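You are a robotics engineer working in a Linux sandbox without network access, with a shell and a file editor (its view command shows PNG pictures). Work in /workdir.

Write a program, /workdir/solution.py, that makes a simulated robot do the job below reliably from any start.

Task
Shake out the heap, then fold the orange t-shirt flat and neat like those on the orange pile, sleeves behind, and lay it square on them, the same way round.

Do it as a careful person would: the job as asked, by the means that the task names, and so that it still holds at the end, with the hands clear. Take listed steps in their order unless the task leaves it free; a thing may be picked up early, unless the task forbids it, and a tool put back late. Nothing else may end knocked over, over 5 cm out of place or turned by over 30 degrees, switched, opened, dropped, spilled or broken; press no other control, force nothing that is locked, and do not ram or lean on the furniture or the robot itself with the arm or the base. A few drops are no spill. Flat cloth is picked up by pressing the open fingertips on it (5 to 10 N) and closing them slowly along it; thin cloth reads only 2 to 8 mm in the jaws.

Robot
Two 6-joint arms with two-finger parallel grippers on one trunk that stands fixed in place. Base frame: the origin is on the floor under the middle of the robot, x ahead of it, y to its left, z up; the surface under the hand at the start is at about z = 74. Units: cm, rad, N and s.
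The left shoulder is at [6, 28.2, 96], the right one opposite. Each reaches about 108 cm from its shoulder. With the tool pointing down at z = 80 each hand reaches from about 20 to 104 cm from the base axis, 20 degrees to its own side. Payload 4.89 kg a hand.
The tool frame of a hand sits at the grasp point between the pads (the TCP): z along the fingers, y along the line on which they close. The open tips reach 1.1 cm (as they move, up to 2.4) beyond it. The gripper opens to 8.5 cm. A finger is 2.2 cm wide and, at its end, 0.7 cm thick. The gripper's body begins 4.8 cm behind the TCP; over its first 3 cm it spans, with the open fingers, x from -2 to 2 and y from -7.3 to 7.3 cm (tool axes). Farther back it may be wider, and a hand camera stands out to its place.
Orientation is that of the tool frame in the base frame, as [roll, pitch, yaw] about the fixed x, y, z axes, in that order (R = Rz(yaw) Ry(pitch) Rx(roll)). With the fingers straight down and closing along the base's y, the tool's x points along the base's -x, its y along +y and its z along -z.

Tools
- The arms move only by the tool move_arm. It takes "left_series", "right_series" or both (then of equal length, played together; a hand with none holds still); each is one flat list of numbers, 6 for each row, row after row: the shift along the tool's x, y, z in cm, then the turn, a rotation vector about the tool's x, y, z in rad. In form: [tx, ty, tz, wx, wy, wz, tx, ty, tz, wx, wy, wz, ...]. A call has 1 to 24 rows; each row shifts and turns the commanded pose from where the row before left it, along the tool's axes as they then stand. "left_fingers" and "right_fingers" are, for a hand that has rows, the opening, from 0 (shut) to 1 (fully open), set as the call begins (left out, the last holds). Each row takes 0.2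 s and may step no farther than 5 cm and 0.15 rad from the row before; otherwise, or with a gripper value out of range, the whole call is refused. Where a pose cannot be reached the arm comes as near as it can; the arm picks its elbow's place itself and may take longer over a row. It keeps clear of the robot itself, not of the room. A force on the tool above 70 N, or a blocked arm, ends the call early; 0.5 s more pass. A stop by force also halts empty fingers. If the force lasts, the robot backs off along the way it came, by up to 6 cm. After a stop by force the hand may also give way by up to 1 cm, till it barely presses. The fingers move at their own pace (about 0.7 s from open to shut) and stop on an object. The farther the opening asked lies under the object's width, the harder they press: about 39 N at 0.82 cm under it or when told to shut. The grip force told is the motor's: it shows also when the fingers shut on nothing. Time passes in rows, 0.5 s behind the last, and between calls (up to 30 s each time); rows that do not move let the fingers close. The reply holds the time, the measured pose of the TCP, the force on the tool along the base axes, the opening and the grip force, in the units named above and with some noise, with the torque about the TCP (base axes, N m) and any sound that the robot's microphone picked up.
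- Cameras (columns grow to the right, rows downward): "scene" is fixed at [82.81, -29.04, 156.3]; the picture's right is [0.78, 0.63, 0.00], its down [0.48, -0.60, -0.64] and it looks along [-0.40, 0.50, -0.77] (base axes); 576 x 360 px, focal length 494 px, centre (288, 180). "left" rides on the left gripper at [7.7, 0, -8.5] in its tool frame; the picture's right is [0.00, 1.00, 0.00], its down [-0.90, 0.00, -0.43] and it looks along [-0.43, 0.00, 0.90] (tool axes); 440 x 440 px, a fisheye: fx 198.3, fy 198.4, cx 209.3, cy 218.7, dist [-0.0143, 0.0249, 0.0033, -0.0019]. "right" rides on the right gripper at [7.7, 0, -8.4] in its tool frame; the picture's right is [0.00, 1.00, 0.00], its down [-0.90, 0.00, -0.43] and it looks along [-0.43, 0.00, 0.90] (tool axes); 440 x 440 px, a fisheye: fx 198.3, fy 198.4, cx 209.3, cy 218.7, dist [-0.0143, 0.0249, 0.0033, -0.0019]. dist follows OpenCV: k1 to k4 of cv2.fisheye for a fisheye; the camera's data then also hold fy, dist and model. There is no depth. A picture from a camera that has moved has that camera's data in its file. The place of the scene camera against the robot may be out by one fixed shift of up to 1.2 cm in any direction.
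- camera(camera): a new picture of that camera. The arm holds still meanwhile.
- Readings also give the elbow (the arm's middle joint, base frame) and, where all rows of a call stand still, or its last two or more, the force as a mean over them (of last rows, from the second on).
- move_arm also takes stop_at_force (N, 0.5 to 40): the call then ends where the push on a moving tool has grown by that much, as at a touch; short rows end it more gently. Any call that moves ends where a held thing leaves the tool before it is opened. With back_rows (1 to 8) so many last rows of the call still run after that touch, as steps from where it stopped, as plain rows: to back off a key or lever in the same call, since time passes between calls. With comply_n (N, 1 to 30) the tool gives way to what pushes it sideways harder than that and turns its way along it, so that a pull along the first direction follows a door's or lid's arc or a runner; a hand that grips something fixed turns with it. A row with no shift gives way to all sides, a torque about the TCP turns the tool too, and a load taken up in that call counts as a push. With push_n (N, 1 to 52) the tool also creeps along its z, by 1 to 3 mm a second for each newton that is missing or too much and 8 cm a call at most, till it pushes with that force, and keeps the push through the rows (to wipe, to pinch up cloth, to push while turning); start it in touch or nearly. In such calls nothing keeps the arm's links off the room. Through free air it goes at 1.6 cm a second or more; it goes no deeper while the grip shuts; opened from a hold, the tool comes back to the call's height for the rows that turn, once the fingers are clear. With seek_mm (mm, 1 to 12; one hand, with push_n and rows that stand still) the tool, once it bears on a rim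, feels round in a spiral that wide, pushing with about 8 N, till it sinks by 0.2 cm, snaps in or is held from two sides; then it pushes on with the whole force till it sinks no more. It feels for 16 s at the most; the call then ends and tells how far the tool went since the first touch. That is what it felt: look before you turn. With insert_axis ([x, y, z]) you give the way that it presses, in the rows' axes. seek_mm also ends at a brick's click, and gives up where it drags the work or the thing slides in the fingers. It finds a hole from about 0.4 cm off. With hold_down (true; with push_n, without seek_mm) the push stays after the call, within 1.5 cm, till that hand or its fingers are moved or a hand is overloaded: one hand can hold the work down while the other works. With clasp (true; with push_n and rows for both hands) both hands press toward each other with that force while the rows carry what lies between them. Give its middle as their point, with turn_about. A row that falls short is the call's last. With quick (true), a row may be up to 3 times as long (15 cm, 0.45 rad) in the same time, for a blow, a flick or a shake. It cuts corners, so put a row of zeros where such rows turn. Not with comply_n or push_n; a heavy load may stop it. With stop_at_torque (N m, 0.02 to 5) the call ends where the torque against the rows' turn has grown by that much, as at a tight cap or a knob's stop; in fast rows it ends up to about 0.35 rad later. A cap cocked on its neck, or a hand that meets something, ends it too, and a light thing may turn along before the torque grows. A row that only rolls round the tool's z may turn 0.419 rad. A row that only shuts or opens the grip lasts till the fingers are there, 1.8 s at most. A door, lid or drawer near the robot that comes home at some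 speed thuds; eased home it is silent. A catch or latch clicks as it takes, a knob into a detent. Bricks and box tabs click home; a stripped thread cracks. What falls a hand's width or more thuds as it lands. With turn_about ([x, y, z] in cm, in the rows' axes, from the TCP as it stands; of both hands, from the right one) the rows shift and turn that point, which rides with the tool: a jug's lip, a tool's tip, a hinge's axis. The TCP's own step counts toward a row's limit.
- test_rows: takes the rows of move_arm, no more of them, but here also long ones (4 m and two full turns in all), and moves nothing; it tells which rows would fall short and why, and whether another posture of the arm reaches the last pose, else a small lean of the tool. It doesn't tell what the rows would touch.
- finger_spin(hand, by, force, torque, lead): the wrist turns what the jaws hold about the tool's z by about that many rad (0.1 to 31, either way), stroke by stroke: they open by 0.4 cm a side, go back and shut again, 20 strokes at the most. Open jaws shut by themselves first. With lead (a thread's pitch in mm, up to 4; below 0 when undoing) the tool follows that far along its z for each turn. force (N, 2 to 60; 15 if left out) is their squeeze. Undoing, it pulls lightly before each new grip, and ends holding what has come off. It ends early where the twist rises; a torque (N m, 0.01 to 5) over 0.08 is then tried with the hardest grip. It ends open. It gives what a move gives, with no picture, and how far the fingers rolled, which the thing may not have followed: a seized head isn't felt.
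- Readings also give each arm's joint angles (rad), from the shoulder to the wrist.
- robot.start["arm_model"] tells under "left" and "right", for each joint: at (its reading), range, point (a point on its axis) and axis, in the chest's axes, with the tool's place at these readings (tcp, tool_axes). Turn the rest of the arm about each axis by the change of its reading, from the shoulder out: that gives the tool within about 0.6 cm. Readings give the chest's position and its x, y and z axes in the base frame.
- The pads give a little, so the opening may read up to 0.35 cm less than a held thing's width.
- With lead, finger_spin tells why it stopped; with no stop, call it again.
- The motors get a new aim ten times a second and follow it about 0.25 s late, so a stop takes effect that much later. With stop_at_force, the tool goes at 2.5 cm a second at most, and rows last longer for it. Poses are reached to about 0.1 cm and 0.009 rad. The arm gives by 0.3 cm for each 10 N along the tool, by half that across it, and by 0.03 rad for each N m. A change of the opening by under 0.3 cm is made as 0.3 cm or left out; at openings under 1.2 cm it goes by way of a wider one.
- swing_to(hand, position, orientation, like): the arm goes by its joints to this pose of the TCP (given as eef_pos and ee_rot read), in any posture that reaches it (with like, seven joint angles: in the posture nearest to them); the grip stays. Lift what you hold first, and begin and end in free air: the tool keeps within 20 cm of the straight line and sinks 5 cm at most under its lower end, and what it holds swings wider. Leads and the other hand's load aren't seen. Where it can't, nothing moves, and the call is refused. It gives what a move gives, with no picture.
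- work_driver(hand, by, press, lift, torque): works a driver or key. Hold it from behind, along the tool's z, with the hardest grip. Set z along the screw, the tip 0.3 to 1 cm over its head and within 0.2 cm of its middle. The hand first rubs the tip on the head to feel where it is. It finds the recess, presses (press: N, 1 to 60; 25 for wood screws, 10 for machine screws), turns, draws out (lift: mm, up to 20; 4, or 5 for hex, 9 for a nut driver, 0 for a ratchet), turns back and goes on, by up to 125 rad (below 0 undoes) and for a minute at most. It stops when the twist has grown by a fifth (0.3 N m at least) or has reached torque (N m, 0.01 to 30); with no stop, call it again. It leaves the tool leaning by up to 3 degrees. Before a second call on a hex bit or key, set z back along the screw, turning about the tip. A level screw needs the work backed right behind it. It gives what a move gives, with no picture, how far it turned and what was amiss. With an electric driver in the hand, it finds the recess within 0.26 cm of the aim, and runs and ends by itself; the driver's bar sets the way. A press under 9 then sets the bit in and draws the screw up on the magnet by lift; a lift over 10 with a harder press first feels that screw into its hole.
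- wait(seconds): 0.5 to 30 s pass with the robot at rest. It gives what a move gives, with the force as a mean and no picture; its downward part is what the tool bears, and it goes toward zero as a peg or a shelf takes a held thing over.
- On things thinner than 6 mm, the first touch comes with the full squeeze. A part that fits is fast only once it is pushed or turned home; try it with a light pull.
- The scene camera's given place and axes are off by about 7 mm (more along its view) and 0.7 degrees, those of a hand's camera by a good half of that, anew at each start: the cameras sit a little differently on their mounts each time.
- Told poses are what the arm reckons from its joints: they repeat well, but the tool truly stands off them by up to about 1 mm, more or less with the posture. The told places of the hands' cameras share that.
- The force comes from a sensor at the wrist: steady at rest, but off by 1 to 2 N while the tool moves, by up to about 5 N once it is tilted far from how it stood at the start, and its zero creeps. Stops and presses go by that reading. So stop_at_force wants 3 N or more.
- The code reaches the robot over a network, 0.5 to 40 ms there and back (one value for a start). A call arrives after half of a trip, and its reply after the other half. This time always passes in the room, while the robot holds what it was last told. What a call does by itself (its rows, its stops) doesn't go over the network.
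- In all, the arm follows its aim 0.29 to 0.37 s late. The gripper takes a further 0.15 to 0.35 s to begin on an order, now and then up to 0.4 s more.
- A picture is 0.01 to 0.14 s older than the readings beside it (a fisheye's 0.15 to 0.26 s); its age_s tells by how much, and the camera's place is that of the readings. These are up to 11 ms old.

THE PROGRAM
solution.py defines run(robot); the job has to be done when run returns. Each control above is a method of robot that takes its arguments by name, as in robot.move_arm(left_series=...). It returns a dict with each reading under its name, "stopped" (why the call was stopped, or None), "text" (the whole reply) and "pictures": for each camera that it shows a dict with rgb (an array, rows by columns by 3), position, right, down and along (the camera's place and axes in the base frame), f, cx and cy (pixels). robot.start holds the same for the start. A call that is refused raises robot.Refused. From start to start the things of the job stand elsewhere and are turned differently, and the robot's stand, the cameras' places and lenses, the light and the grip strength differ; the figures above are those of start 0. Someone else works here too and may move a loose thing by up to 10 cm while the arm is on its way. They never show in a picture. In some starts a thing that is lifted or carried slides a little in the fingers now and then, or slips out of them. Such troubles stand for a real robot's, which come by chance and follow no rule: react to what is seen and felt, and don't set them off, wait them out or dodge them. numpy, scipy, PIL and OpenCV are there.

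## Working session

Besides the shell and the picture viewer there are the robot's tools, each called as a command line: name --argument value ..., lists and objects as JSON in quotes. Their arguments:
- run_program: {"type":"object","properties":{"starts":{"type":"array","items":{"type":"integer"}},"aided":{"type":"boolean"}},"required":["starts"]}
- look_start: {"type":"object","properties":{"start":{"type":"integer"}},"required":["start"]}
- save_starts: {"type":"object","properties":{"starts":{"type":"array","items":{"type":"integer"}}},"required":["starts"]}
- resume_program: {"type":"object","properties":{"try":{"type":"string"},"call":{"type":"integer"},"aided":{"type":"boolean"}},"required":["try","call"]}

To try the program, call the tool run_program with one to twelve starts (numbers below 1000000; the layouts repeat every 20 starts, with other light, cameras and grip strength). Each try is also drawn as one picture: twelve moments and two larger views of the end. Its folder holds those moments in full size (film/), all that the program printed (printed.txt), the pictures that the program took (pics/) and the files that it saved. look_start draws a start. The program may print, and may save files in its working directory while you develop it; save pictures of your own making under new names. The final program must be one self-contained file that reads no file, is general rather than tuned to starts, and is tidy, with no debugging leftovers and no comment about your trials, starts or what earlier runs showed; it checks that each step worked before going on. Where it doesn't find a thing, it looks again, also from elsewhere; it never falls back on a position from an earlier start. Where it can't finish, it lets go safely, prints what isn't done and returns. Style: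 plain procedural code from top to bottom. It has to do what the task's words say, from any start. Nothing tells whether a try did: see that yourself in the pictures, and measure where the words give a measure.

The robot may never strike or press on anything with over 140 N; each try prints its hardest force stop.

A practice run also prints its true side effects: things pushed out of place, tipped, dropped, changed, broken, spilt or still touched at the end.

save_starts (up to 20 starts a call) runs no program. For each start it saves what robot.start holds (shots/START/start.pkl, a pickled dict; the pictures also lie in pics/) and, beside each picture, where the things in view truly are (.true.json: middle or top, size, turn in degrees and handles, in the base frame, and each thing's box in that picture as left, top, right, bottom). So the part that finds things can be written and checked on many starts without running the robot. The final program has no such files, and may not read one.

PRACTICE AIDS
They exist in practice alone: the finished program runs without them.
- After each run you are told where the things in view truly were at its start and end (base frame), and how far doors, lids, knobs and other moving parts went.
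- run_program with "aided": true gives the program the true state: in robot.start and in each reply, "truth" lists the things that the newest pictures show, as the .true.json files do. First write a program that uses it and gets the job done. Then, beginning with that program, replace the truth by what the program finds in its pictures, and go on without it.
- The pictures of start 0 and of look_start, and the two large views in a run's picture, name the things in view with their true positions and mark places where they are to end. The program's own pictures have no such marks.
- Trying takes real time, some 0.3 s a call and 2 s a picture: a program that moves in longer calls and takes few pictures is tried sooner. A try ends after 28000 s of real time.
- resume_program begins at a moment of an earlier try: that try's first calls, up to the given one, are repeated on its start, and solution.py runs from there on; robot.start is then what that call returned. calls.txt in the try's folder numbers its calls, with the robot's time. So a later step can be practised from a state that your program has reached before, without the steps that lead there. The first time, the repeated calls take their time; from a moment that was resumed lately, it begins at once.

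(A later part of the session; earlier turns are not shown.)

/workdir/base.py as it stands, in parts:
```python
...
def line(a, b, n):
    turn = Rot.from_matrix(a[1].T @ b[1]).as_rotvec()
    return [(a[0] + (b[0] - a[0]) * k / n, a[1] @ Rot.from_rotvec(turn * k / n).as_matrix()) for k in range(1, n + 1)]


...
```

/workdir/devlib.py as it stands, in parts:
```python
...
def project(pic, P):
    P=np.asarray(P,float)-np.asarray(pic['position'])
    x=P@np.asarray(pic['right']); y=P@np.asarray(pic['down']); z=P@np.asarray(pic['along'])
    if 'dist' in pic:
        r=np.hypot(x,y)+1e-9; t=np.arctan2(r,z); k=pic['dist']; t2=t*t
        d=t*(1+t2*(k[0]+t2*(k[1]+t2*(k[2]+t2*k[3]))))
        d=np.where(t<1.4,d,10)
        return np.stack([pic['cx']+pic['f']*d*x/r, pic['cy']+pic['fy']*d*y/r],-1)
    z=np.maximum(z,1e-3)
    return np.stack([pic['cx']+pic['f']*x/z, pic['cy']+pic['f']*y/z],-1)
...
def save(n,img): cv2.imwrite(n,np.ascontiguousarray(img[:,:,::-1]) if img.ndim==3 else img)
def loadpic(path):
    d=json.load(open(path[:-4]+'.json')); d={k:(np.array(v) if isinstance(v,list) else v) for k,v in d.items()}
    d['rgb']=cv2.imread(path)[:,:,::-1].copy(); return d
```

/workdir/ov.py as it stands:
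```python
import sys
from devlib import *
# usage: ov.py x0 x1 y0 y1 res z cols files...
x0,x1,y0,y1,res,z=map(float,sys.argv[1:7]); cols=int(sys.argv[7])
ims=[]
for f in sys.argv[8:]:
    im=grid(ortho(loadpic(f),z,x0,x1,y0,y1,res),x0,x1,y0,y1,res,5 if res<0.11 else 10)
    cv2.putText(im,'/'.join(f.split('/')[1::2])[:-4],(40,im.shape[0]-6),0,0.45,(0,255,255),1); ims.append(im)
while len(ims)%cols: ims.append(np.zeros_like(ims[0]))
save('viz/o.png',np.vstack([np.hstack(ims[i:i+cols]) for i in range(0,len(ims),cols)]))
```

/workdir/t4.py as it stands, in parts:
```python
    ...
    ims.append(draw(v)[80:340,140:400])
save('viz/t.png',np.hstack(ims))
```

run_program --starts '[0,3,8,13,4,14,2,11]' --aided true

```text
start 0: the program ran to its end; ended at 89 s after 57 calls; force stops 0; side effects: none; picture: runs/014_start0/film.png
truly, at the start (base frame, cm): orange t-shirt middle [54.8, 1.5, 77.6], its own corners (two of the hem, then the upper outer ends) [[48.8, 1.3, 74.4], [54.5, 1.8, 74.3], [58.2, -7.8, 74.3], [50.5, 8.6, 74.3]], the middle of its top edge [63.2, 0.1, 74.4], 19% lying open; clamp board middle [58.5, -33.5, 76.9], turned -90.0 degrees; blue clamp bar middle [74.7, -33.5, 74.7], turned -90.0 degrees; black knob nut middle [63.0, -52.7, 74.8], turned 90.0 degrees; yellow napkin middle [57.4, 45.8, 76.1], its own corners [[53.3, 51.2, 74.0], [49.5, 39.9, 75.0], [55.0, 38.0, 74.1], [69.3, 56.1, 74.1]], 26% lying open; round blue block middle [55.0, -53.5, 74.8], turned 90.0 degrees; black knob nut middle [69.5, -52.7, 74.8], turned 90.0 degrees; shallow wooden tray middle [89.2, -34.4, 76.2], turned -94.0 degrees; folded orange t-shirt middle [85.9, 42.6, 77.1], turned -90.0 degrees
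truly, at the end (base frame, cm): orange t-shirt middle [51.2, 6.5, 74.9], its own corners (two of the hem, then the upper outer ends) [[52.6, 28.6, 74.3], [46.4, 28.8, 74.2], [54.6, -4.4, 74.7], [44.8, -3.5, 74.1]], the middle of its top edge [52.3, -13.3, 74.4], 52% lying open

  lifted t=45.2 l [60.92, 22.4, 126.38] F[-0.4, -1.1, 0.1] gap 0.33 r [60.85, -6.29, 126.42] F[-0.9, 0.5, -0.3] gap 0.18
       [[61.1, 22.2, 123.9], [61.0, -5.9, 124.6], [62.7, -7.1, 90.1], [63.2, 23.1, 91.2]] neck [60.7, 9.3, 83.7] open 0.17 top 127.0
  half 14.8 pull 0.8
  half 16.5 pull 5.7
  shaken t=49.5 l [60.96, 24.05, 126.33] F[-0.5, -1.5, -0.1] gap 0.33 r [60.88, -7.98, 126.32] F[-0.9, 0.8, -0.8] gap 0.18
       [[61.2, 23.9, 123.8], [61.1, -7.6, 124.5], [57.1, -8.7, 90.3], [57.2, 24.6, 91.1]] neck [57.5, 9.7, 83.8] open 0.12 top 126.8
LOOK area 1401 [0.17, 2.61, 2.97]
  look t=59.2 l [63.66, 20.92, 115.61] F[-0.4, 0.2, -0.2] gap 8.51 r [63.53, -4.92, 115.65] F[-0.8, 0.1, 0.5] gap 8.47
       [[31.8, 24.5, 74.2], [32.4, -7.3, 74.7], [63.3, -7.2, 74.3], [61.6, 23.8, 74.3]] neck [74.1, 9.0, 74.4] open 0.92 top 77.0
  print 57.875
HEM [31.75   8.125] [0.99986343 0.01652667] True 1.1708422384411936
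  fit hem [3.177e+01 8.170e+00 2.000e-02 1.597e+01] neck shift [ 1.13 -0.45] misfit 0.19
  grips [33.4547149  -1.01038692] [71.90367315 -0.6570335 ] top 41.650581905216136
  down t=63.6 l [33.06, -1.06, 76.62] F[0.4, -0.1, 1.0] gap 4.25 r [72.21, -0.67, 76.67] F[-2.5, 0.0, 9.4] gap 4.29
  shut t=69.3 l [33.12, -1.04, 76.74] F[0.8, -0.9, 5.1] gap 0.33 r [72.26, -0.72, 76.91] F[-0.7, 0.6, 6.2] gap 0.48
  lifted t=73.2 l [47.06, 27.46, 116.44] F[-0.6, -1.2, 0.0] gap 0.33 r [46.9, -11.33, 116.42] F[-1.0, -0.1, 0.4] gap 0.33
       [[48.6, 28.5, 90.9], [44.8, 27.3, 111.8], [43.8, -5.4, 102.2], [45.7, -4.2, 82.0]] neck [45.8, -12.4, 106.6] open 0.16 top 116.4
  half 19.9 pull 1.1
  half 21.6 pull 7.8
  shaken t=77.5 l [47.05, 29.13, 116.47] F[-0.1, -1.7, -0.2] gap 0.33 r [46.88, -13.01, 116.48] F[-1.3, 0.2, -0.5] gap 0.33
       [[48.6, 28.3, 90.6], [45.3, 28.2, 110.8], [42.9, -4.4, 103.3], [45.5, -4.1, 82.2]] neck [46.9, -13.5, 106.2] open 0.11 top 116.2
  turn t=80.4 l [64.0, 28.63, 93.4] F[-0.4, -1.4, -0.1] gap 0.33 r [63.88, -12.63, 93.44] F[-1.4, 1.0, 0.2] gap 0.33
       [[55.7, 28.6, 74.4], [61.8, 28.4, 87.0], [60.3, -4.9, 79.3], [46.2, -3.9, 74.3]] neck [64.4, -13.7, 82.5] open 0.35 top 92.5
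STRIP ((51.575660705566406, 7.101178169250488), (18.407302856445312, 43.28425979614258), 0.38452962040901184) (17, 20)
  end t=88.8 l [63.54, 20.85, 115.78] F[-0.4, 0.1, -0.3] gap 8.51 r [63.38, -4.76, 115.8] F[-0.4, 0.1, 0.6] gap 8.51
       [[52.6, 28.6, 74.3], [46.4, 28.8, 74.2], [54.6, -4.4, 74.7], [44.8, -3.5, 74.1]] neck [52.3, -13.3, 74.4] open 0.52 top 76.4

start 3: the program ran to its end; ended at 82 s after 57 calls; force stops 0; side effects: none; picture: runs/014_start3/film.png
truly, at the start (base frame, cm): orange t-shirt middle [59.1, 5.5, 77.6], its own corners (two of the hem, then the upper outer ends) [[65.2, 5.7, 74.4], [59.5, 5.2, 74.3], [55.8, 14.8, 74.3], [63.5, -1.6, 74.3]], the middle of its top edge [50.8, 6.9, 74.2], 19% lying open; yellow napkin middle [62.4, 50.8, 76.1], its own corners [[58.3, 56.2, 74.0], [54.5, 44.9, 75.0], [60.0, 43.0, 74.1], [74.3, 61.1, 74.1]], 26% lying open; clamp board middle [63.5, -28.5, 76.9], turned -90.0 degrees; blue clamp bar middle [79.7, -28.5, 74.7], turned -90.0 degrees
truly, at the end (base frame, cm): orange t-shirt middle [54.0, 16.4, 74.9], its own corners (two of the hem, then the upper outer ends) [[50.9, -5.5, 74.1], [56.7, -6.3, 74.4], [47.2, 26.3, 74.1], [56.8, 28.6, 75.0]], the middle of its top edge [54.8, 35.3, 74.4], 51% lying open
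 [55.9, 23.92, 76.91] F[0.7, -1.2, 5.6] gap 0.29 r [58.84, -4.43, 76.87] F[0.3, 0.9, 6.4] gap 0.32
  lifted t=39.3 l [52.03, 28.37, 126.37] F[1.3, 0.3, 1.3] gap 0.29 r [52.02, -0.23, 126.36] F[1.1, -1.9, -1.6] gap 0.32
       [[52.0, 0.7, 124.9], [52.0, 28.0, 124.4], [52.3, 32.3, 94.0], [58.3, 5.0, 92.2]] neck [52.5, 13.7, 85.2] open 0.15 top 127.1
  half 14.7 pull 1.1
  half 16.4 pull 6.6
  shaken t=43.5 l [52.04, 30.08, 126.41] F[1.1, -0.2, 1.6] gap 0.29 r [51.99, -1.93, 126.39] F[-0.2, -1.1, -1.0] gap 0.32
       [[52.0, -1.0, 125.0], [52.0, 29.8, 124.4], [46.5, 28.9, 90.8], [55.2, -0.6, 91.4]] neck [51.3, 13.5, 85.0] open 0.13 top 127.0
LOOK area 1339 [0.33, 2.02, 2.02]
  look t=53.3 l [66.54, 27.08, 115.71] F[0.2, 0.2, 0.1] gap 8.47 r [66.44, 1.04, 115.71] F[-0.2, -0.5, 0.0] gap 8.53
       [[81.3, -0.2, 75.7], [82.1, 28.6, 76.2], [51.6, 32.2, 74.1], [51.4, -2.2, 74.1]] neck [41.0, 14.8, 74.2] open 0.88 top 77.1
  print 49.4375
HEM [82.875 13.625] [-0.99996348  0.0085467 ] True 0.5304417760193546
  fit hem [83.28 14.02  3.14 15.98] neck shift [ 0.83 -0.55] misfit 0.16
  grips [43.59528698  5.43718715] [81.54009037  4.84158021] top 41.14947762454788
  down t=57.5 l [43.21, 5.45, 76.57] F[-0.1, -0.3, 2.2] gap 4.23 r [81.41, 4.79, 76.63] F[-0.6, -0.6, 6.6] gap 4.23
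  shut t=63.2 l [43.21, 5.51, 76.74] F[-1.2, 0.9, 6.1] gap 0.41 r [81.4, 4.82, 76.83] F[-1.3, -1.1, 5.7] gap 0.35
  lifted t=66.8 l [50.12, 33.44, 116.31] F[1.5, 0.0, 1.7] gap 0.41 r [49.87, -5.43, 116.26] F[1.3, -1.2, -0.9] gap 0.35
       [[48.4, -5.4, 110.6], [49.6, -6.1, 92.7], [53.0, 26.7, 82.7], [47.2, 27.8, 102.9]] neck [48.5, 34.4, 106.2] open 0.16 top 116.7
  half 19.7 pull 1.6
  half 21.4 pull 8.5
  shaken t=70.9 l [50.1, 35.16, 116.26] F[1.5, -0.5, 1.4] gap 0.41 r [49.96, -7.09, 116.3] F[0.2, -0.8, -1.1] gap 0.35
       [[48.7, -5.3, 110.0], [52.2, -6.5, 92.2], [46.8, 26.0, 82.5], [47.1, 27.7, 103.0]] neck [48.6, 35.2, 106.0] open 0.14 top 116.3
  turn t=73.8 l [67.02, 34.44, 93.29] F[0.2, -1.0, 1.6] gap 0.41 r [66.98, -6.52, 93.38] F[0.1, 0.0, -0.6] gap 0.35
       [[65.2, -5.7, 86.7], [60.5, -6.5, 74.4], [50.0, 26.4, 74.1], [65.1, 28.0, 78.7]] neck [67.2, 35.6, 82.8] open 0.32 top 92.7
STRIP ((54.625, 14.375), (43.25, 17.75), 90.0) (17, 20)
  end t=81.5 l [66.56, 27.05, 115.71] F[0.0, 0.1, 0.1] gap 8.53 r [66.33, 1.09, 115.7] F[0.2, 0.0, 0.0] gap 8.53
       [[50.9, -5.5, 74.1], [56.7, -6.3, 74.4], [47.2, 26.3, 74.1], [56.8, 28.6, 75.0]] neck [54.8, 35.3, 74.4] open 0.51 top 76.6

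start 8: the program ran to its end; ended at 86 s after 58 calls; force stops 0; side effects: none; picture: runs/014_start8/film.png
truly, at the start (base frame, cm): orange t-shirt middle [54.8, 6.5, 77.6], its own corners (two of the hem, then the upper outer ends) [[48.8, 6.3, 74.4], [54.5, 6.8, 74.3], [58.2, -2.8, 74.3], [50.5, 13.6, 74.3]], the middle of its top edge [63.2, 5.1, 74.4], 19% lying open; clamp board middle [58.5, -28.5, 76.9], turned -90.0 degrees; yellow napkin middle [57.4, 50.8, 76.1], its own corners [[53.3, 56.2, 74.0], [49.5, 44.9, 75.0], [55.0, 43.0, 74.1], [69.3, 61.1, 74.1]], 26% lying open; folded orange t-shirt middle [84.0, 48.8, 77.1], turned -83.0 degrees; folded orange t-shirt middle [85.2, 49.7, 75.0], turned -86.0 degrees; blue clamp bar middle [74.7, -28.5, 74.7], turned -90.0 degrees; round blue block middle [55.0, -48.5, 74.8], turned 90.0 degrees; black knob nut middle [63.0, -47.7, 74.8], turned 90.0 degrees
truly, at the end (base frame, cm): orange t-shirt middle [51.0, 10.9, 75.0], its own corners (two of the hem, then the upper outer ends) [[51.7, 33.2, 74.4], [48.4, 33.2, 74.4], [57.2, -0.7, 75.0], [40.8, 0.4, 74.1]], the middle of its top edge [53.5, -8.8, 74.4], 46% lying open
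 F[0.2, -1.1, 6.1] gap 0.30 r [53.05, 1.27, 76.85] F[1.2, -0.5, 5.9] gap 0.27
  lifted t=42.2 l [62.06, 26.57, 126.39] F[-1.4, -0.1, 0.4] gap 0.30 r [62.02, -2.44, 126.32] F[-1.6, -0.6, -2.0] gap 0.27
       [[62.0, 27.0, 123.6], [62.2, -1.8, 124.6], [63.4, -3.1, 90.5], [64.8, 28.3, 91.8]] neck [62.5, 12.4, 83.8] open 0.17 top 126.8
  half 14.8 pull 1.1
  half 16.5 pull 7.2
  shaken t=46.6 l [62.0, 28.25, 126.38] F[-0.5, -0.6, 0.1] gap 0.27 r [62.03, -4.1, 126.3] F[-1.6, -0.4, -1.6] gap 0.27
       [[62.0, 28.7, 123.6], [62.2, -3.4, 124.5], [57.1, -5.2, 91.4], [57.9, 29.1, 91.7]] neck [59.1, 12.4, 84.1] open 0.13 top 126.6
LOOK area 1355 [0.24, 2.4, 2.75]
  look t=56.3 l [64.75, 25.01, 115.64] F[0.0, 0.0, -0.5] gap 8.47 r [64.79, -1.03, 115.55] F[-0.5, -1.2, -0.3] gap 8.51
       [[33.0, 28.9, 74.2], [32.5, -3.2, 74.8], [61.6, -3.4, 74.3], [62.2, 27.4, 74.3]] neck [74.5, 11.7, 74.4] open 0.89 top 77.2
  print 62.0
HEM [32.75  11.875] [ 0.99986783 -0.01625801] True 0.64535191214109
  fit hem [ 3.280e+01  1.199e+01 -1.000e-02  1.603e+01] neck shift [ 0.52 -0.51] misfit 0.16
  grips [34.1976301  2.7554221] [72.14221529  1.91586241] top 41.15387207975928
  down t=60.7 l [33.76, 2.69, 76.81] F[-0.3, 0.0, 0.2] gap 4.22 r [72.41, 1.91, 76.7] F[-2.3, 0.7, 10.1] gap 4.33
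  shut t=66.4 l [33.91, 2.71, 76.74] F[-0.8, 0.9, 5.4] gap 0.46 r [72.46, 1.87, 76.95] F[-0.3, 0.2, 5.8] gap 0.30
  lifted t=70.3 l [48.15, 31.3, 116.32] F[-1.1, -0.3, 0.1] gap 0.42 r [48.05, -7.32, 116.37] F[-0.3, -0.9, -0.7] gap 0.27
       [[50.3, 32.9, 90.2], [47.9, 31.6, 110.9], [46.0, -0.7, 100.8], [49.9, 0.3, 81.4]] neck [48.5, -8.3, 105.9] open 0.17 top 115.9
  half 19.7 pull 1.2
  half 21.4 pull 5.9
  shaken t=74.6 l [48.12, 33.0, 116.38] F[-0.9, -1.1, 0.1] gap 0.42 r [48.02, -8.95, 116.43] F[-0.1, -1.0, -0.8] gap 0.27
       [[50.1, 32.2, 89.4], [46.3, 32.6, 109.8], [45.3, -0.5, 101.6], [47.8, -0.1, 81.7]] neck [48.3, -9.3, 105.7] open 0.12 top 115.8
  turn t=77.9 l [64.96, 32.48, 91.29] F[-0.4, -0.1, 0.1] gap 0.42 r [65.03, -8.5, 91.45] F[-0.9, -0.2, -0.8] gap 0.27
       [[54.8, 32.7, 74.4], [63.4, 32.9, 84.3], [61.8, -0.8, 76.0], [44.4, 0.3, 74.5]] neck [65.5, -9.2, 80.1] open 0.44 top 90.2
STRIP ((50.0, 11.25), (18.5, 43.5), -0.0) (15, 20)
  end t=86.0 l [64.62, 24.96, 115.63] F[-0.1, -0.1, 0.2] gap 8.51 r [64.54, -0.93, 115.74] F[-0.8, -1.3, 0.7] gap 8.47
       [[51.7, 33.2, 74.4], [48.4, 33.2, 74.4], [57.2, -0.7, 75.0], [40.8, 0.4, 74.1]] neck [53.5, -8.8, 74.4] open 0.46 top 76.6

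start 13: the program ran to its end; ended at 113 s after 71 calls; force stops 0; side effects: none; picture: runs/014_start13/film.png
truly, at the start (base frame, cm): orange t-shirt middle [54.1, 0.5, 77.6], its own corners (two of the hem, then the upper outer ends) [[60.2, 0.8, 74.4], [54.5, 0.2, 74.3], [50.8, 9.8, 74.3], [58.5, -6.5, 74.3]], the middle of its top edge [45.8, 1.9, 74.2], 19% lying open; clamp board middle [58.5, -33.5, 76.9], turned -90.0 degrees; blue clamp bar middle [74.7, -33.5, 74.7], turned -90.0 degrees; yellow napkin middle [57.4, 45.8, 76.1], its own corners [[53.3, 51.2, 74.0], [49.5, 39.9, 75.0], [55.0, 38.0, 74.1], [69.3, 56.1, 74.1]], 26% lying open; black knob nut middle [63.0, -52.7, 74.8], turned 90.0 degrees; black knob nut middle [69.5, -52.7, 74.8], turned 90.0 degrees; round blue block middle [55.0, -53.5, 74.8], turned 90.0 degrees; shallow wooden tray middle [89.6, -36.5, 76.2], turned -91.0 degrees
truly, at the end (base frame, cm): orange t-shirt middle [51.3, 11.2, 74.9], its own corners (two of the hem, then the upper outer ends) [[48.2, -10.8, 74.4], [52.4, -11.5, 74.3], [42.2, 20.8, 74.1], [56.2, 22.7, 74.8]], the middle of its top edge [53.1, 30.6, 74.4], 49% lying open
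33, 76.68] F[1.2, -0.1, 5.3] gap 0.32
  lifted t=68.4 l [50.06, 23.52, 126.42] F[-0.8, -1.6, 0.0] gap 0.32 r [50.02, -5.48, 126.26] F[0.3, -0.7, -0.6] gap 0.32
       [[49.9, -4.7, 123.9], [49.9, 23.7, 124.6], [48.0, 22.9, 91.3], [48.7, -4.9, 91.6]] neck [53.3, 10.2, 85.0] open 0.17 top 126.8
  half 14.9 pull 1.4
  half 16.6 pull 7.1
  shaken t=72.7 l [50.08, 25.19, 126.44] F[0.1, -1.8, 0.2] gap 0.32 r [50.0, -7.12, 126.25] F[0.5, 0.2, -0.5] gap 0.32
       [[49.9, -6.4, 123.8], [49.9, 25.4, 124.6], [47.1, 27.1, 91.1], [47.0, -9.6, 92.0]] neck [51.2, 10.0, 85.1] open 0.13 top 126.5
LOOK area 1363 [0.73, 1.7, 1.7]
  look t=84.5 l [64.57, 21.94, 115.76] F[0.4, -0.3, 0.3] gap 8.51 r [64.45, -3.89, 115.7] F[0.1, 0.1, -0.5] gap 8.51
       [[78.8, -5.0, 76.4], [80.3, 25.0, 75.5], [49.0, 28.6, 74.3], [49.5, -8.7, 74.3]] neck [38.8, 10.6, 74.2] open 0.88 top 77.8
  print 60.0
HEM [79.5    9.625] [-1. -0.] True 0.5429742619835056
  fit hem [80.89  9.56 -3.16 15.94] neck shift [ 1.14 -0.15] misfit 0.18
  grips [41.09249239  1.06483515] [79.12340803  0.3864704 ] top 41.23696521758995
  down t=88.7 l [40.8, 1.06, 76.58] F[0.2, -0.6, 0.5] gap 4.22 r [79.15, 0.37, 76.6] F[-1.3, -0.2, 7.6] gap 4.19
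  shut t=94.3 l [40.84, 0.99, 76.64] F[0.1, -0.5, 4.8] gap 0.35 r [79.15, 0.35, 76.82] F[0.2, -0.3, 5.7] gap 0.58
  lifted t=97.9 l [48.18, 28.42, 116.25] F[-0.5, -1.5, 0.2] gap 0.32 r [48.07, -10.42, 116.28] F[0.3, -1.2, -0.4] gap 0.32
       [[46.9, -10.4, 111.1], [46.9, -10.8, 92.0], [49.7, 21.9, 82.1], [45.4, 22.3, 103.6]] neck [46.1, 29.4, 106.6] open 0.15 top 116.8
  half 19.7 pull 1.4
  half 21.4 pull 7.4
  shaken t=102.1 l [48.14, 30.12, 116.27] F[-0.1, -1.8, -0.5] gap 0.32 r [48.08, -12.12, 116.39] F[1.2, 0.1, -0.2] gap 0.32
       [[46.7, -10.5, 110.5], [53.3, -11.2, 92.4], [51.1, 21.2, 82.5], [45.5, 21.8, 103.8]] neck [45.2, 29.6, 106.2] open 0.19 top 116.8
  turn t=105.4 l [64.96, 29.5, 91.33] F[-0.3, -1.1, 0.5] gap 0.32 r [65.0, -11.57, 91.4] F[-0.3, -0.1, 0.2] gap 0.32
       [[63.1, -10.9, 85.2], [54.7, -11.5, 74.4], [44.6, 20.9, 74.1], [62.2, 22.2, 77.8]] neck [64.5, 30.5, 80.6] open 0.43 top 91.2
STRIP ((51.3249626159668, 8.901067733764648), (17.965999603271484, 43.76716613769531), 1.958067536354065) (15, 20)
  end t=113.1 l [64.57, 22.06, 115.64] F[-0.1, -0.1, -0.6] gap 8.51 r [64.5, -4.03, 115.72] F[-0.4, -0.1, -0.6] gap 8.51
       [[48.2, -10.8, 74.4], [52.4, -11.5, 74.3], [42.2, 20.8, 74.1], [56.2, 22.7, 74.8]] neck [53.1, 30.6, 74.4] open 0.49 top 76.4

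start 4: the program crashed; ended at 136 s after 83 calls; force stops 0; side effects: none; picture: runs/014_start4/film.png
truly, at the start (base frame, cm): orange t-shirt middle [59.1, -4.5, 77.6], its own corners (two of the hem, then the upper outer ends) [[65.3, -4.2, 74.4], [59.5, -4.8, 74.3], [55.8, 4.8, 74.3], [63.5, -11.5, 74.3]], the middle of its top edge [50.8, -3.1, 74.2], 19% lying open; clamp board middle [63.5, -38.5, 76.9], turned -90.0 degrees; yellow napkin middle [62.4, 40.8, 76.1], its own corners [[58.3, 46.2, 74.0], [54.5, 34.9, 75.0], [60.0, 33.0, 74.1], [74.3, 51.1, 74.1]], 26% lying open
truly, at the end (base frame, cm): orange t-shirt middle [62.9, 5.9, 75.0], its own corners (two of the hem, then the upper outer ends) [[55.8, -11.2, 76.1], [75.4, -10.4, 75.0], [78.0, 22.7, 76.9], [40.8, 3.6, 74.2]], the middle of its top edge [58.1, 21.7, 74.4], 78% lying open
9.2, -13.3, 74.7]] neck [39.7, 2.8, 74.4] open 0.85 top 78.4
GRIPS [38.25  8.  ] [ 49.5 -14.5]
  down t=89.4 l [39.26, 8.56, 76.66] F[-0.9, -0.6, 0.5] gap 4.24 r [50.75, -13.89, 76.73] F[-0.3, 0.4, 4.9] gap 4.24
  shut t=91.1 l [39.26, 8.61, 76.82] F[0.0, 1.4, 7.2] gap 0.24 r [50.71, -13.9, 76.69] F[2.0, -0.3, 6.3] gap 0.44
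  lifted t=94.2 l [51.22, 16.38, 126.32] F[-0.9, 0.2, -0.3] gap 0.24 r [51.07, -8.17, 126.43] F[-0.4, -0.5, 0.7] gap 0.44
       [[47.9, -11.1, 93.9], [59.2, 10.0, 85.6], [54.3, 17.9, 105.6], [51.0, -6.4, 125.2]] neck [47.2, 12.7, 122.0] open 0.18 top 126.8
  half 12.6 pull 0.5
  half 14.3 pull 0.6
  half 16.0 pull 4.0
  shaken t=99.5 l [51.27, 20.26, 126.23] F[-0.8, -0.8, -0.9] gap 0.24 r [51.12, -12.04, 126.34] F[0.4, -0.9, -0.7] gap 0.44
       [[52.7, -13.3, 93.3], [52.7, 10.4, 84.8], [56.0, 21.7, 105.9], [51.0, -10.3, 125.1]] neck [50.2, 13.6, 122.8] open 0.17 top 126.7
LOOK area 1209 [1.85, 1.92, 2.17]
  look t=109.4 l [65.7, 17.17, 115.55] F[-0.1, -0.1, -0.3] gap 8.52 r [65.58, -8.9, 115.76] F[0.0, 0.4, 0.2] gap 8.52
       [[52.2, -13.1, 74.2], [43.1, 9.3, 74.1], [61.0, 25.0, 75.1], [77.7, -9.9, 77.0]] neck [76.2, 13.8, 75.2] open 0.78 top 78.4
GRIPS [39.75  8.75] [60.   25.75]
  down t=113.6 l [61.46, 24.96, 76.75] F[-0.1, -2.4, 10.0] gap 4.28 r [40.47, 7.96, 76.64] F[-0.4, -0.3, 0.8] gap 4.24
  shut t=116.8 l [61.54, 25.13, 77.01] F[0.7, -1.2, 6.0] gap 0.28 r [40.49, 7.99, 76.6] F[-0.9, -0.5, 5.4] gap 0.24
  lifted t=120.1 l [51.05, 17.0, 126.38] F[-0.3, 0.3, -0.5] gap 0.28 r [50.92, -9.1, 126.41] F[1.0, -0.7, 0.6] gap 0.24
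       [[44.2, -9.3, 100.5], [51.5, -6.6, 121.5], [51.1, 16.4, 124.6], [56.0, 5.2, 81.5]] neck [53.5, 19.7, 101.4] open 0.18 top 126.1
  half 13.4 pull 0.3
  half 15.1 pull 1.1
  half 16.8 pull 0.6
  half 18.5 pull 3.0
  shaken t=126.3 l [50.95, 22.96, 126.42] F[-1.1, -1.5, -0.5] gap 0.28 r [50.97, -15.07, 126.47] F[-0.1, -0.4, -0.7] gap 0.24
       [[45.6, -13.4, 100.2], [50.6, -12.2, 121.6], [51.0, 22.4, 124.7], [48.3, 3.1, 83.9]] neck [51.9, 19.2, 101.8] open 0.16 top 126.4
Traceback (most recent call last):
  File "solution.py", line 551, in run
    fold_sides(*spread_out(pics), *variant)
    ~~~~~~~~~~^^^^^^^^^^^^^^^^^^^^^^^^^^^^^
TypeError: Value after * must be an iterable, not NoneType

start 14: the program ran to its end; ended at 91 s after 56 calls; force stops 0; side effects: none; picture: runs/014_start14/film.png
truly, at the start (base frame, cm): orange t-shirt middle [59.8, -8.5, 77.6], its own corners (two of the hem, then the upper outer ends) [[53.8, -8.7, 74.4], [59.5, -8.2, 74.3], [63.2, -17.8, 74.3], [55.5, -1.4, 74.3]], the middle of its top edge [68.2, -9.9, 74.4], 19% lying open; clamp board middle [63.5, -43.5, 76.9], turned -90.0 degrees; blue clamp bar middle [79.7, -43.5, 74.7], turned -90.0 degrees; black knob nut middle [68.0, -62.7, 74.8], turned 90.0 degrees; black knob nut middle [74.5, -62.7, 74.8], turned 90.0 degrees; round blue block middle [60.0, -63.5, 74.8], turned 90.0 degrees; yellow napkin middle [62.4, 35.8, 76.1], its own corners [[58.3, 41.2, 74.0], [54.5, 29.9, 75.0], [60.0, 28.0, 74.1], [74.3, 46.1, 74.1]], 26% lying open; shallow wooden tray middle [95.3, -42.7, 76.2], turned -91.0 degrees; folded orange t-shirt middle [89.6, 36.8, 77.1], turned -102.0 degrees
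truly, at the end (base frame, cm): orange t-shirt middle [54.7, 0.4, 74.8], its own corners (two of the hem, then the upper outer ends) [[50.3, -22.0, 74.2], [59.4, -21.7, 74.3], [50.5, 10.2, 74.1], [57.7, 11.5, 74.8]], the middle of its top edge [54.6, 20.4, 74.4], 55% lying open
gap 0.32
  lifted t=47.8 l [64.81, 13.1, 126.36] F[0.8, 1.2, -0.7] gap 0.32 r [64.76, -15.23, 126.37] F[0.8, 0.1, -1.3] gap 0.27
       [[65.2, 12.9, 123.8], [65.1, -14.9, 124.6], [67.0, -16.1, 91.0], [65.5, 13.2, 91.5]] neck [65.7, -0.1, 84.2] open 0.17 top 127.1
  half 14.6 pull 1.9
  shaken t=52.0 l [64.77, 14.49, 126.29] F[0.8, -0.3, -1.1] gap 0.32 r [64.74, -16.56, 126.37] F[0.5, 0.3, -0.7] gap 0.27
       [[65.2, 14.3, 123.7], [65.1, -16.2, 124.6], [63.7, -17.0, 90.7], [63.4, 14.2, 91.3]] neck [64.1, 0.0, 84.2] open 0.11 top 127.1
LOOK area 1375 [0.27, 2.67, 3.37]
  look t=61.7 l [67.64, 12.0, 115.62] F[0.0, -0.5, -0.6] gap 8.48 r [67.61, -14.01, 115.65] F[0.0, -0.4, -0.2] gap 8.53
       [[35.9, 15.3, 74.2], [35.8, -16.2, 74.6], [66.7, -18.2, 74.3], [64.8, 15.2, 74.3]] neck [77.7, -0.5, 74.4] open 0.93 top 77.0
  print 67.0625
HEM [36.125 -0.375] [ 0.99970269 -0.02438299] True 0.3835617575099776
  fit hem [ 3.573e+01 -7.000e-01  1.000e-02  1.581e+01] neck shift [ 0.53 -0.2 ] misfit 0.17
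  grips [74.64980992  8.58421094] [37.31002331  8.5016645 ] top 40.539877853334254
  down t=66.8 l [74.93, 8.64, 76.69] F[-0.9, -0.3, 8.1] gap 4.21 r [36.91, 8.43, 76.54] F[-0.4, -0.3, 0.8] gap 4.21
  shut t=72.4 l [74.99, 8.67, 76.92] F[-0.5, -1.3, 6.2] gap 0.43 r [36.98, 8.52, 76.67] F[1.0, 0.3, 5.9] gap 0.43
  lifted t=76.3 l [51.08, 17.8, 116.4] F[0.6, 1.2, 0.1] gap 0.41 r [51.1, -19.81, 116.44] F[0.4, -0.3, -0.9] gap 0.41
       [[49.1, -20.9, 110.5], [54.6, -20.8, 91.7], [51.4, 11.6, 82.1], [49.2, 12.2, 102.8]] neck [49.4, 19.4, 106.5] open 0.16 top 116.5
  half 19.4 pull 1.4
  half 21.1 pull 7.0
  shaken t=80.3 l [51.12, 19.44, 116.52] F[1.2, 0.4, -0.8] gap 0.41 r [51.04, -21.51, 116.51] F[0.4, -0.1, -0.2] gap 0.41
       [[49.1, -21.4, 109.7], [51.6, -21.7, 91.1], [47.7, 10.5, 82.4], [48.4, 12.0, 102.8]] neck [49.1, 20.5, 106.2] open 0.14 top 116.3
  turn t=83.2 l [67.99, 19.15, 95.36] F[1.2, 1.0, -0.9] gap 0.41 r [68.05, -21.04, 95.42] F[0.3, 0.2, -0.5] gap 0.41
       [[66.7, -21.9, 88.1], [62.0, -21.8, 74.4], [53.0, 10.4, 74.8], [65.4, 12.1, 80.8]] neck [67.9, 20.8, 84.6] open 0.3 top 94.8
STRIP ((55.29435729980469, -1.0159626007080078), (19.415678024291992, 43.136695861816406), 0.5787255764007568) (19, 21)
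  end t=90.9 l [67.57, 11.78, 115.75] F[-0.3, 0.4, -0.4] gap 8.48 r [67.52, -13.78, 115.75] F[-1.0, -0.6, 0.0] gap 8.53
       [[50.3, -22.0, 74.2], [59.4, -21.7, 74.3], [50.5, 10.2, 74.1], [57.7, 11.5, 74.8]] neck [54.6, 20.4, 74.4] open 0.55 top 76.8

start 2: the program ran to its end; ended at 90 s after 58 calls; force stops 0; side effects: none; picture: runs/014_start2/film.png
truly, at the start (base frame, cm): orange t-shirt middle [54.8, 1.5, 77.6], its own corners (two of the hem, then the upper outer ends) [[48.8, 1.3, 74.4], [54.5, 1.8, 74.3], [58.2, -7.8, 74.3], [50.5, 8.6, 74.3]], the middle of its top edge [63.2, 0.1, 74.4], 19% lying open; yellow napkin middle [57.4, 45.8, 76.1], its own corners [[53.3, 51.2, 74.0], [49.5, 39.9, 75.0], [55.0, 38.0, 74.1], [69.3, 56.1, 74.1]], 26% lying open; clamp board middle [58.5, -33.5, 76.9], turned -90.0 degrees; blue clamp bar middle [74.7, -33.5, 74.7], turned -90.0 degrees
truly, at the end (base frame, cm): orange t-shirt middle [49.2, 5.4, 74.8], its own corners (two of the hem, then the upper outer ends) [[51.7, 27.7, 74.4], [45.1, 27.7, 74.2], [53.6, -6.1, 75.0], [44.3, -4.9, 74.1]], the middle of its top edge [49.3, -14.4, 74.4], 53% lying open
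 0.29
  lifted t=45.4 l [61.94, 21.7, 126.37] F[-2.0, 0.1, -0.7] gap 0.31 r [61.75, -7.82, 126.45] F[-2.6, 0.0, 1.3] gap 0.29
       [[62.2, 21.7, 123.7], [61.9, -7.2, 124.8], [65.2, -7.7, 92.1], [63.4, 19.8, 91.3]] neck [64.6, 6.3, 84.1] open 0.18 top 126.7
  half 15.0 pull 0.9
  half 16.7 pull 6.5
  shaken t=49.6 l [61.89, 23.36, 126.36] F[-0.6, -0.2, -0.8] gap 0.31 r [61.8, -9.51, 126.44] F[-3.0, 1.1, 1.1] gap 0.29
       [[62.1, 23.4, 123.7], [61.9, -8.9, 124.8], [57.5, -9.5, 92.1], [59.6, 22.3, 91.2]] neck [58.3, 6.8, 84.4] open 0.13 top 126.8
LOOK area 1380 [0.48, 2.49, 2.6]
  look t=59.7 l [64.62, 20.01, 115.63] F[-0.8, -0.1, 0.0] gap 8.53 r [64.5, -6.1, 115.71] F[-0.1, -0.8, 0.5] gap 8.48
       [[32.9, 23.6, 74.2], [32.8, -8.4, 75.0], [62.1, -8.4, 74.3], [62.3, 21.5, 74.3]] neck [74.5, 6.5, 74.4] open 0.92 top 77.2
  print 61.5625
HEM [32.875  7.75 ] [ 0.99918803 -0.04028984] True 0.4401902287217852
  fit hem [ 3.232e+01  7.190e+00 -2.000e-02  1.600e+01] neck shift [0.73 0.09] misfit 0.21
  grips [33.72712119 -2.03990546] [72.14218379 -2.85255919] top 41.623657302789276
  down t=64.5 l [33.35, -2.08, 76.64] F[0.0, 0.1, 0.6] gap 4.24 r [72.42, -2.76, 76.71] F[-0.1, -1.0, 7.5] gap 4.24
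  shut t=70.1 l [33.39, -2.18, 76.74] F[-1.1, 1.1, 6.8] gap 0.39 r [72.44, -2.71, 76.95] F[0.8, 0.1, 5.3] gap 0.39
  lifted t=73.9 l [48.1, 26.74, 116.28] F[-1.8, 0.1, -0.2] gap 0.39 r [48.0, -12.49, 116.42] F[-1.5, -0.6, 1.3] gap 0.39
       [[48.5, 27.2, 90.3], [46.4, 26.2, 110.9], [45.8, -6.7, 101.9], [48.1, -6.3, 82.7]] neck [48.3, -13.4, 107.4] open 0.14 top 116.6
  half 19.9 pull 1.1
  half 21.6 pull 7.2
  shaken t=78.2 l [48.06, 28.36, 116.3] F[-1.5, -0.3, -1.3] gap 0.39 r [47.98, -14.21, 116.48] F[-2.8, 0.0, 0.9] gap 0.39
       [[48.8, 26.8, 89.9], [46.6, 27.3, 109.9], [45.1, -5.9, 102.4], [46.4, -6.2, 82.5]] neck [47.8, -14.7, 106.9] open 0.11 top 116.4
  turn t=81.1 l [65.02, 27.82, 93.33] F[-0.2, 0.2, 0.5] gap 0.39 r [64.98, -13.72, 93.52] F[-1.1, -0.2, 0.7] gap 0.39
       [[56.1, 27.2, 74.4], [63.4, 27.6, 86.4], [62.7, -6.2, 78.6], [48.1, -5.5, 75.0]] neck [65.0, -14.9, 83.2] open 0.34 top 92.9
STRIP ((49.441551208496094, 6.416500091552734), (43.270835876464844, 18.65897560119629), 89.61547088623047) (17, 23)
  end t=89.4 l [64.51, 20.08, 115.66] F[-0.3, 0.0, 0.3] gap 8.53 r [64.38, -5.84, 115.79] F[0.3, -0.5, 0.4] gap 8.53
       [[51.7, 27.7, 74.4], [45.1, 27.7, 74.2], [53.6, -6.1, 75.0], [44.3, -4.9, 74.1]] neck [49.3, -14.4, 74.4] open 0.53 top 76.3

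start 11: the program crashed; ended at 83 s after 54 calls; force stops 0; side effects: none; picture: runs/014_start11/film.png
truly, at the start (base frame, cm): orange t-shirt middle [59.1, -4.5, 77.6], its own corners (two of the hem, then the upper outer ends) [[65.3, -4.2, 74.4], [59.5, -4.8, 74.3], [55.8, 4.8, 74.3], [63.5, -11.5, 74.3]], the middle of its top edge [50.8, -3.1, 74.2], 19% lying open; clamp board middle [63.5, -38.5, 76.9], turned -90.0 degrees; yellow napkin middle [62.4, 40.8, 76.1], its own corners [[58.3, 46.2, 74.0], [54.5, 34.9, 75.0], [60.0, 33.0, 74.1], [74.3, 51.1, 74.1]], 26% lying open; blue clamp bar middle [79.7, -38.5, 74.7], turned -90.0 degrees; black knob nut middle [68.0, -57.7, 74.8], turned 90.0 degrees; round blue block middle [60.0, -58.5, 74.8], turned 90.0 degrees; folded orange t-shirt middle [88.5, 40.4, 77.1], turned -89.0 degrees; black knob nut middle [74.5, -57.7, 74.8], turned 90.0 degrees
truly, at the end (base frame, cm): orange t-shirt middle [57.9, 4.7, 74.8], its own corners (two of the hem, then the upper outer ends) [[79.0, -10.4, 75.2], [78.8, 19.8, 75.4], [48.2, 22.3, 74.1], [49.3, -13.9, 74.1]], the middle of its top edge [38.4, 4.4, 74.3], 86% lying open; folded orange t-shirt middle [88.5, 40.4, 77.1], turned -89.0 degrees; folded orange t-shirt middle [89.5, 40.8, 75.0], turned -92.0 degrees; yellow napkin middle [62.4, 40.8, 76.1], its own corners [[58.3, 46.2, 74.0], [54.5, 34.9, 75.0], [60.0, 33.0, 74.1], [74.3, 51.1, 74.1]], 26% lying open
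52, 126.28] F[-1.1, -0.9, -1.3] gap 0.29 r [50.9, -12.52, 126.4] F[-2.0, 1.3, -3.0] gap 0.19
       [[50.8, -12.0, 123.7], [51.0, 20.3, 124.8], [48.3, 18.3, 89.8], [45.5, -12.7, 90.6]] neck [47.5, 3.6, 84.3] open 0.13 top 125.9
LOOK area 1342 [0.77, 1.73, 2.14]
  look t=79.8 l [65.58, 16.98, 115.69] F[0.3, 0.5, -0.7] gap 8.52 r [65.48, -9.01, 115.8] F[-0.3, 0.0, 0.1] gap 8.52
       [[79.0, -10.4, 75.2], [78.8, 19.8, 75.4], [48.2, 22.3, 74.1], [49.3, -13.9, 74.1]] neck [38.4, 4.4, 74.3] open 0.86 top 77.2
  print 51.4375
HEM [79.125  4.   ] [-0.99970746 -0.02418647] True 0.7507560525407205
  fit hem [80.18  4.3  -3.14 15.84] neck shift [ 1.51 -0.64] misfit 0.21
  grips [78.74128562 13.52713043] [40.35857128 14.21438033] top 41.58886651991069
MISSED left [78.8 13.5 89.3] [78.14 13.67 90.21] 
MISSED right [40.1 14.2 89.3] [41.3  13.1  90.46] 
Traceback (most recent call last):
  File "solution.py", line 551, in run
    fold_sides(*spread_out(pics), *variant)
    ~~~~~~~~~~^^^^^^^^^^^^^^^^^^^^^^^^^^^^^
  File "solution.py", line 494, in fold_sides
    half = hang_up(left, right, work - (8, 0), 40)
  File "solution.py", line 404, in hang_up
    pinch({hand: (xy, pair_pose(middle, half, 0, lean, line)[hand][1]) for hand, xy in zip(HANDS, (left, right))})
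    ~~~~~^^^^^^^^^^^^^^^^^^^^^^^^^^^^^^^^^^^^^^^^^^^^^^^^^^^^^^^^^^^^^^^^^^^^^^^^^^^^^^^^^^^^^^^^^^^^^^^^^^^^^^^^^
  File "solution.py", line 162, in pinch
    move({hand: [tips_at(xy, 13, axes, gap)] for hand, (xy, axes) in grips.items()}, gaps, step=9)
    ~~~~^^^^^^^^^^^^^^^^^^^^^^^^^^^^^^^^^^^^^^^^^^^^^^^^^^^^^^^^^^^^^^^^^^^^^^^^^^^^^^^^^^^^^^^^^^
  File "solution.py", line 136, in move
    play({hand: [(row[:3], tool_down(row[3], row[4:])) for start, end, count in zip(stop, stop[1:], counts)
    ~~~~^^^^^^^^^^^^^^^^^^^^^^^^^^^^^^^^^^^^^^^^^^^^^^^^^^^^^^^^^^^^^^^^^^^^^^^^^^^^^^^^^^^^^^^^^^^^^^^^^^^
  File "solution.py", line 115, in play
    raise Setback(f"a move ended early ({stopped or 'out of reach'})")
<run_path>.Setback: a move ended early (out of reach)
```

```bash
cd /workdir; ls -ld --time-style=full-iso runs/014* | cut -c30-; grep -h -E "STRIP|SETBACK|MISSED|Error" runs/014*/printed.txt
```

```text
 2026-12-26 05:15:41.971627137 +0000 runs/014_start0
 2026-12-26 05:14:59.359629051 +0000 runs/014_start11
 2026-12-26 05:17:52.363621282 +0000 runs/014_start13
 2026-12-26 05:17:38.939621884 +0000 runs/014_start14
 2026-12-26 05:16:05.563626078 +0000 runs/014_start2
 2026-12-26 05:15:43.091627087 +0000 runs/014_start3
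 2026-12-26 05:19:34.979616673 +0000 runs/014_start4
 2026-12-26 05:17:36.639621988 +0000 runs/014_start8
STRIP ((51.575660705566406, 7.101178169250488), (18.407302856445312, 43.28425979614258), 0.38452962040901184) (17, 20)
MISSED left [78.8 13.5 89.3] [78.14 13.67 90.21] 
MISSED right [40.1 14.2 89.3] [41.3  13.1  90.46] 
STRIP ((51.3249626159668, 8.901067733764648), (17.965999603271484, 43.76716613769531), 1.958067536354065) (15, 20)
STRIP ((55.29435729980469, -1.0159626007080078), (19.415678024291992, 43.136695861816406), 0.5787255764007568) (19, 21)
STRIP ((49.441551208496094, 6.416500091552734), (43.270835876464844, 18.65897560119629), 89.61547088623047) (17, 23)
STRIP ((54.625, 14.375), (43.25, 17.75), 90.0) (17, 20)
TypeError: Value after * must be an iterable, not NoneType
STRIP ((50.0, 11.25), (18.5, 43.5), -0.0) (15, 20)
```

```bash
cd /workdir
python3 ov.py 35 72 -26 40 0.15 75.5 3 $(for s in 0 3 8 13 14 2; do ls runs/014_start$s/pics/*left.png | tail -1; done); cp viz/o.png viz/o1.png; python3 ov.py 25 92 -28 38 0.2 74.8 4 $(ls runs/014_start4/pics/*left.png | tail -5 | head -4) $(ls runs/014_start11/pics/*left.png | tail -3) $(ls runs/014_start13/pics/*left.png | tail -4 | head -1); python3 -c "
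import cv2,numpy as np
a=cv2.imread('viz/o1.png');b=cv2.imread('viz/o.png');w=min(a.shape[1],b.shape[1]);cv2.imwrite('viz/o.png',np.vstack([a[:,:w],b[:,:w]]))"; grep -E "LOOK|HEM|print|GRIPS" runs/014_start{4,11,13}/printed.txt | cut -c10-
```

```text
start4/printed.txt:LOOK area 300 []
start4/printed.txt:GRIPS [54.25  5.5 ] [ 68.25 -12.  ]
start4/printed.txt:LOOK area 857 [0.73, 3.57, 3.58]
start4/printed.txt:  print 24.1875
start4/printed.txt:HEM [56.5   1.75] [0.99879284 0.04912096] True 15.695000097036647
start4/printed.txt:LOOK area 1431 [0.33, 2.11, 2.49]
start4/printed.txt:  print 0.0
start4/printed.txt:HEM [34.     3.625] [0.99987202 0.01599795] False 0.7536161363290907
start4/printed.txt:LOOK area 1332 [1.02, 1.87, 2.12]
start4/printed.txt:GRIPS [38.25  8.  ] [ 49.5 -14.5]
start4/printed.txt:LOOK area 1209 [1.85, 1.92, 2.17]
start4/printed.txt:GRIPS [39.75  8.75] [60.   25.75]
start11/printed.txt:LOOK area 289 []
start11/printed.txt:GRIPS [54.  6.] [ 67.25 -11.5 ]
start11/printed.txt:LOOK area 899 [0.69, 2.18, 3.48]
start11/printed.txt:  print 22.875
start11/printed.txt:HEM [54.75 -1.  ] [0.99778516 0.06651901] True 15.127958894338159
start11/printed.txt:LOOK area 1424 [0.22, 2.21, 2.58]
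start11/printed.txt:  print 0.0
start11/printed.txt:HEM [33.125  3.625] [0.99996585 0.00826418] False 1.473280585336167
start11/printed.txt:LOOK area 1342 [0.77, 1.73, 2.14]
start11/printed.txt:  print 51.4375
start11/printed.txt:HEM [79.125  4.   ] [-0.99970746 -0.02418647] True 0.7507560525407205
start13/printed.txt:LOOK area 292 []
start13/printed.txt:GRIPS [49.25 10.5 ] [63.   -6.75]
start13/printed.txt:LOOK area 862 [0.57, 3.7, 3.72]
start13/printed.txt:  print 22.25
start13/printed.txt:HEM [55.    5.25] [0.99986114 0.01666435] True 15.386363610782224
start13/printed.txt:LOOK area 1402 [0.55, 1.95, 2.42]
start13/printed.txt:  print 0.0
start13/printed.txt:HEM [32.875  9.   ] [ 0.99996528 -0.00833304] False 0.967093453887771
start13/printed.txt:LOOK area 1363 [0.73, 1.7, 1.7]
start13/printed.txt:  print 60.0
start13/printed.txt:HEM [79.5    9.625] [-1. -0.] True 0.5429742619835056
```

View /workdir/viz/o.png

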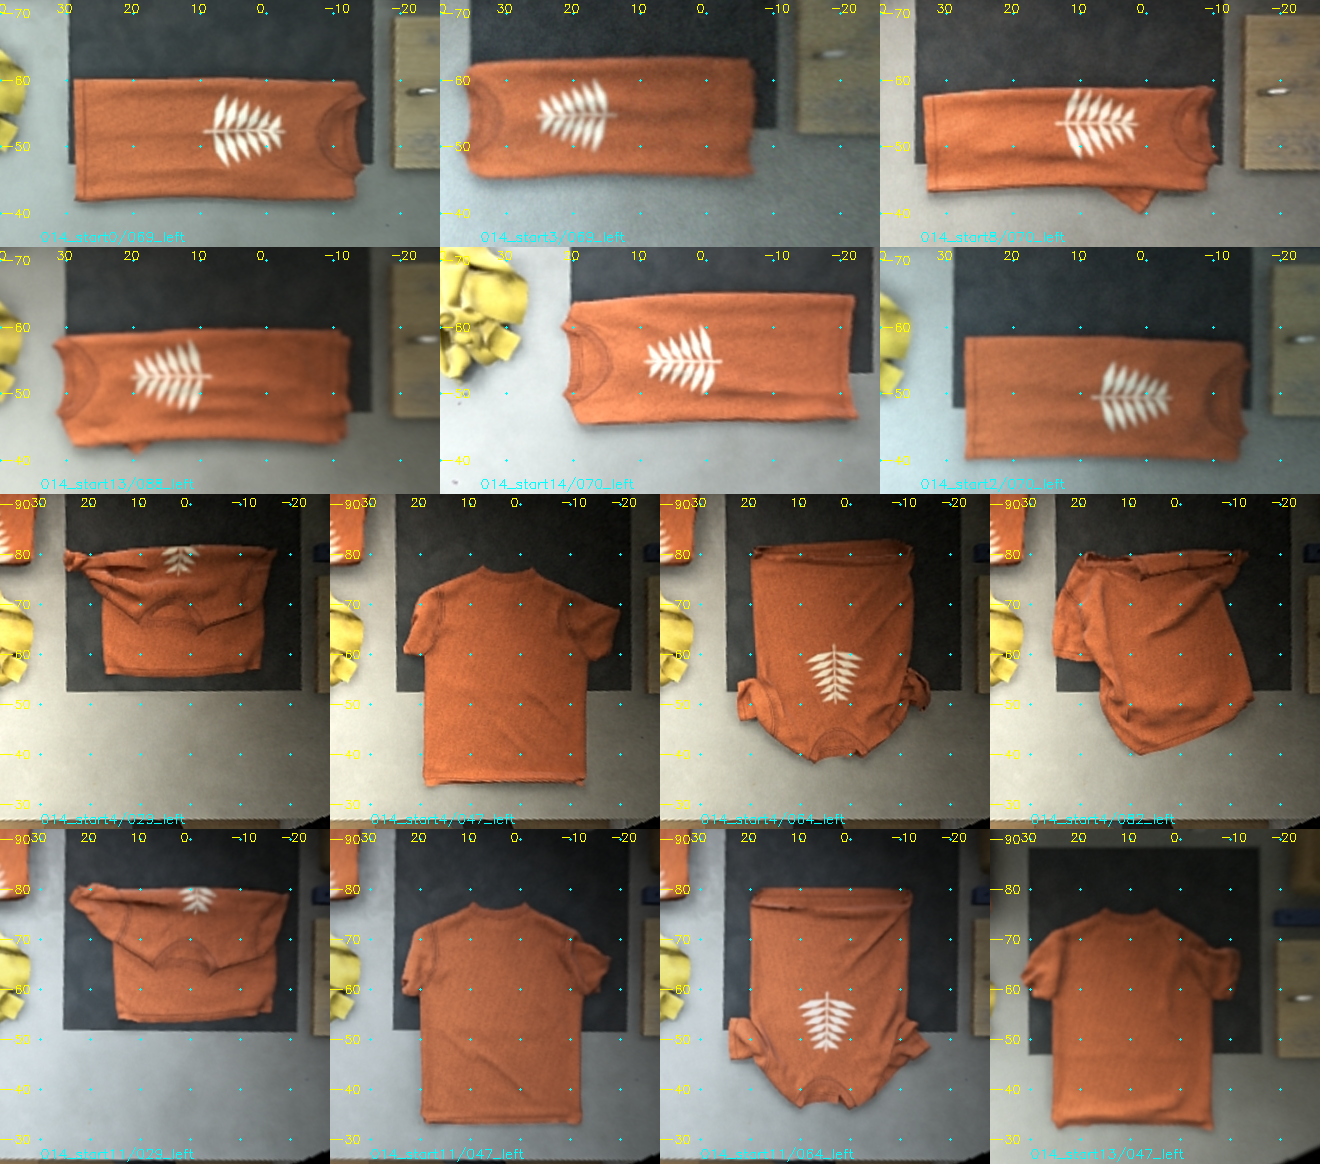

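```bash
cd /workdir && python3 - <<'EOF'
from devlib import *
ims=[]
for f in ('runs/011_start0/pics/003_left.png','runs/011_start0/pics/006_left.png','runs/011_start0/pics/004_right.png','runs/014_start0/pics/069_left.png'):
    p=loadpic(f)
    row=[]
    for x in (91,94,97):
        ys=np.arange(50,-5,-0.125); zs=np.arange(112,74,-0.125)
        Z,Y=np.meshgrid(zs,ys,indexing='ij')
        uv=project(p,np.stack([np.full_like(Y,x),Y,Z],-1)).astype(np.float32)
        im=cv2.remap(p['rgb'],uv[...,0],uv[...,1],cv2.INTER_CUBIC)
        for z in range(75,112,5):
            r=int((112-z)*8); cv2.line(im,(0,r),(440,r),(255,255,0),1) if z%10==0 else 0; cv2.putText(im,str(z),(2,r),0,0.4,(255,0,0),1)
        for y in range(0,50,10): cv2.putText(im,str(y),(int((50-y)*8),12),0,0.4,(255,0,0),1)
        row.append(im)
    print(f,p['position'])
    ims.append(np.hstack(row))
save('viz/t.png',np.vstack(ims))
EOF
```

```text
runs/011_start0/pics/003_left.png [ 56.79  20.96 126.43]
runs/011_start0/pics/006_left.png [ 54.76  20.96 123.91]
runs/011_start0/pics/004_right.png [ 56.77 -15.09 126.44]
runs/014_start0/pics/069_left.png [ 55.85  20.79 124.15]
```

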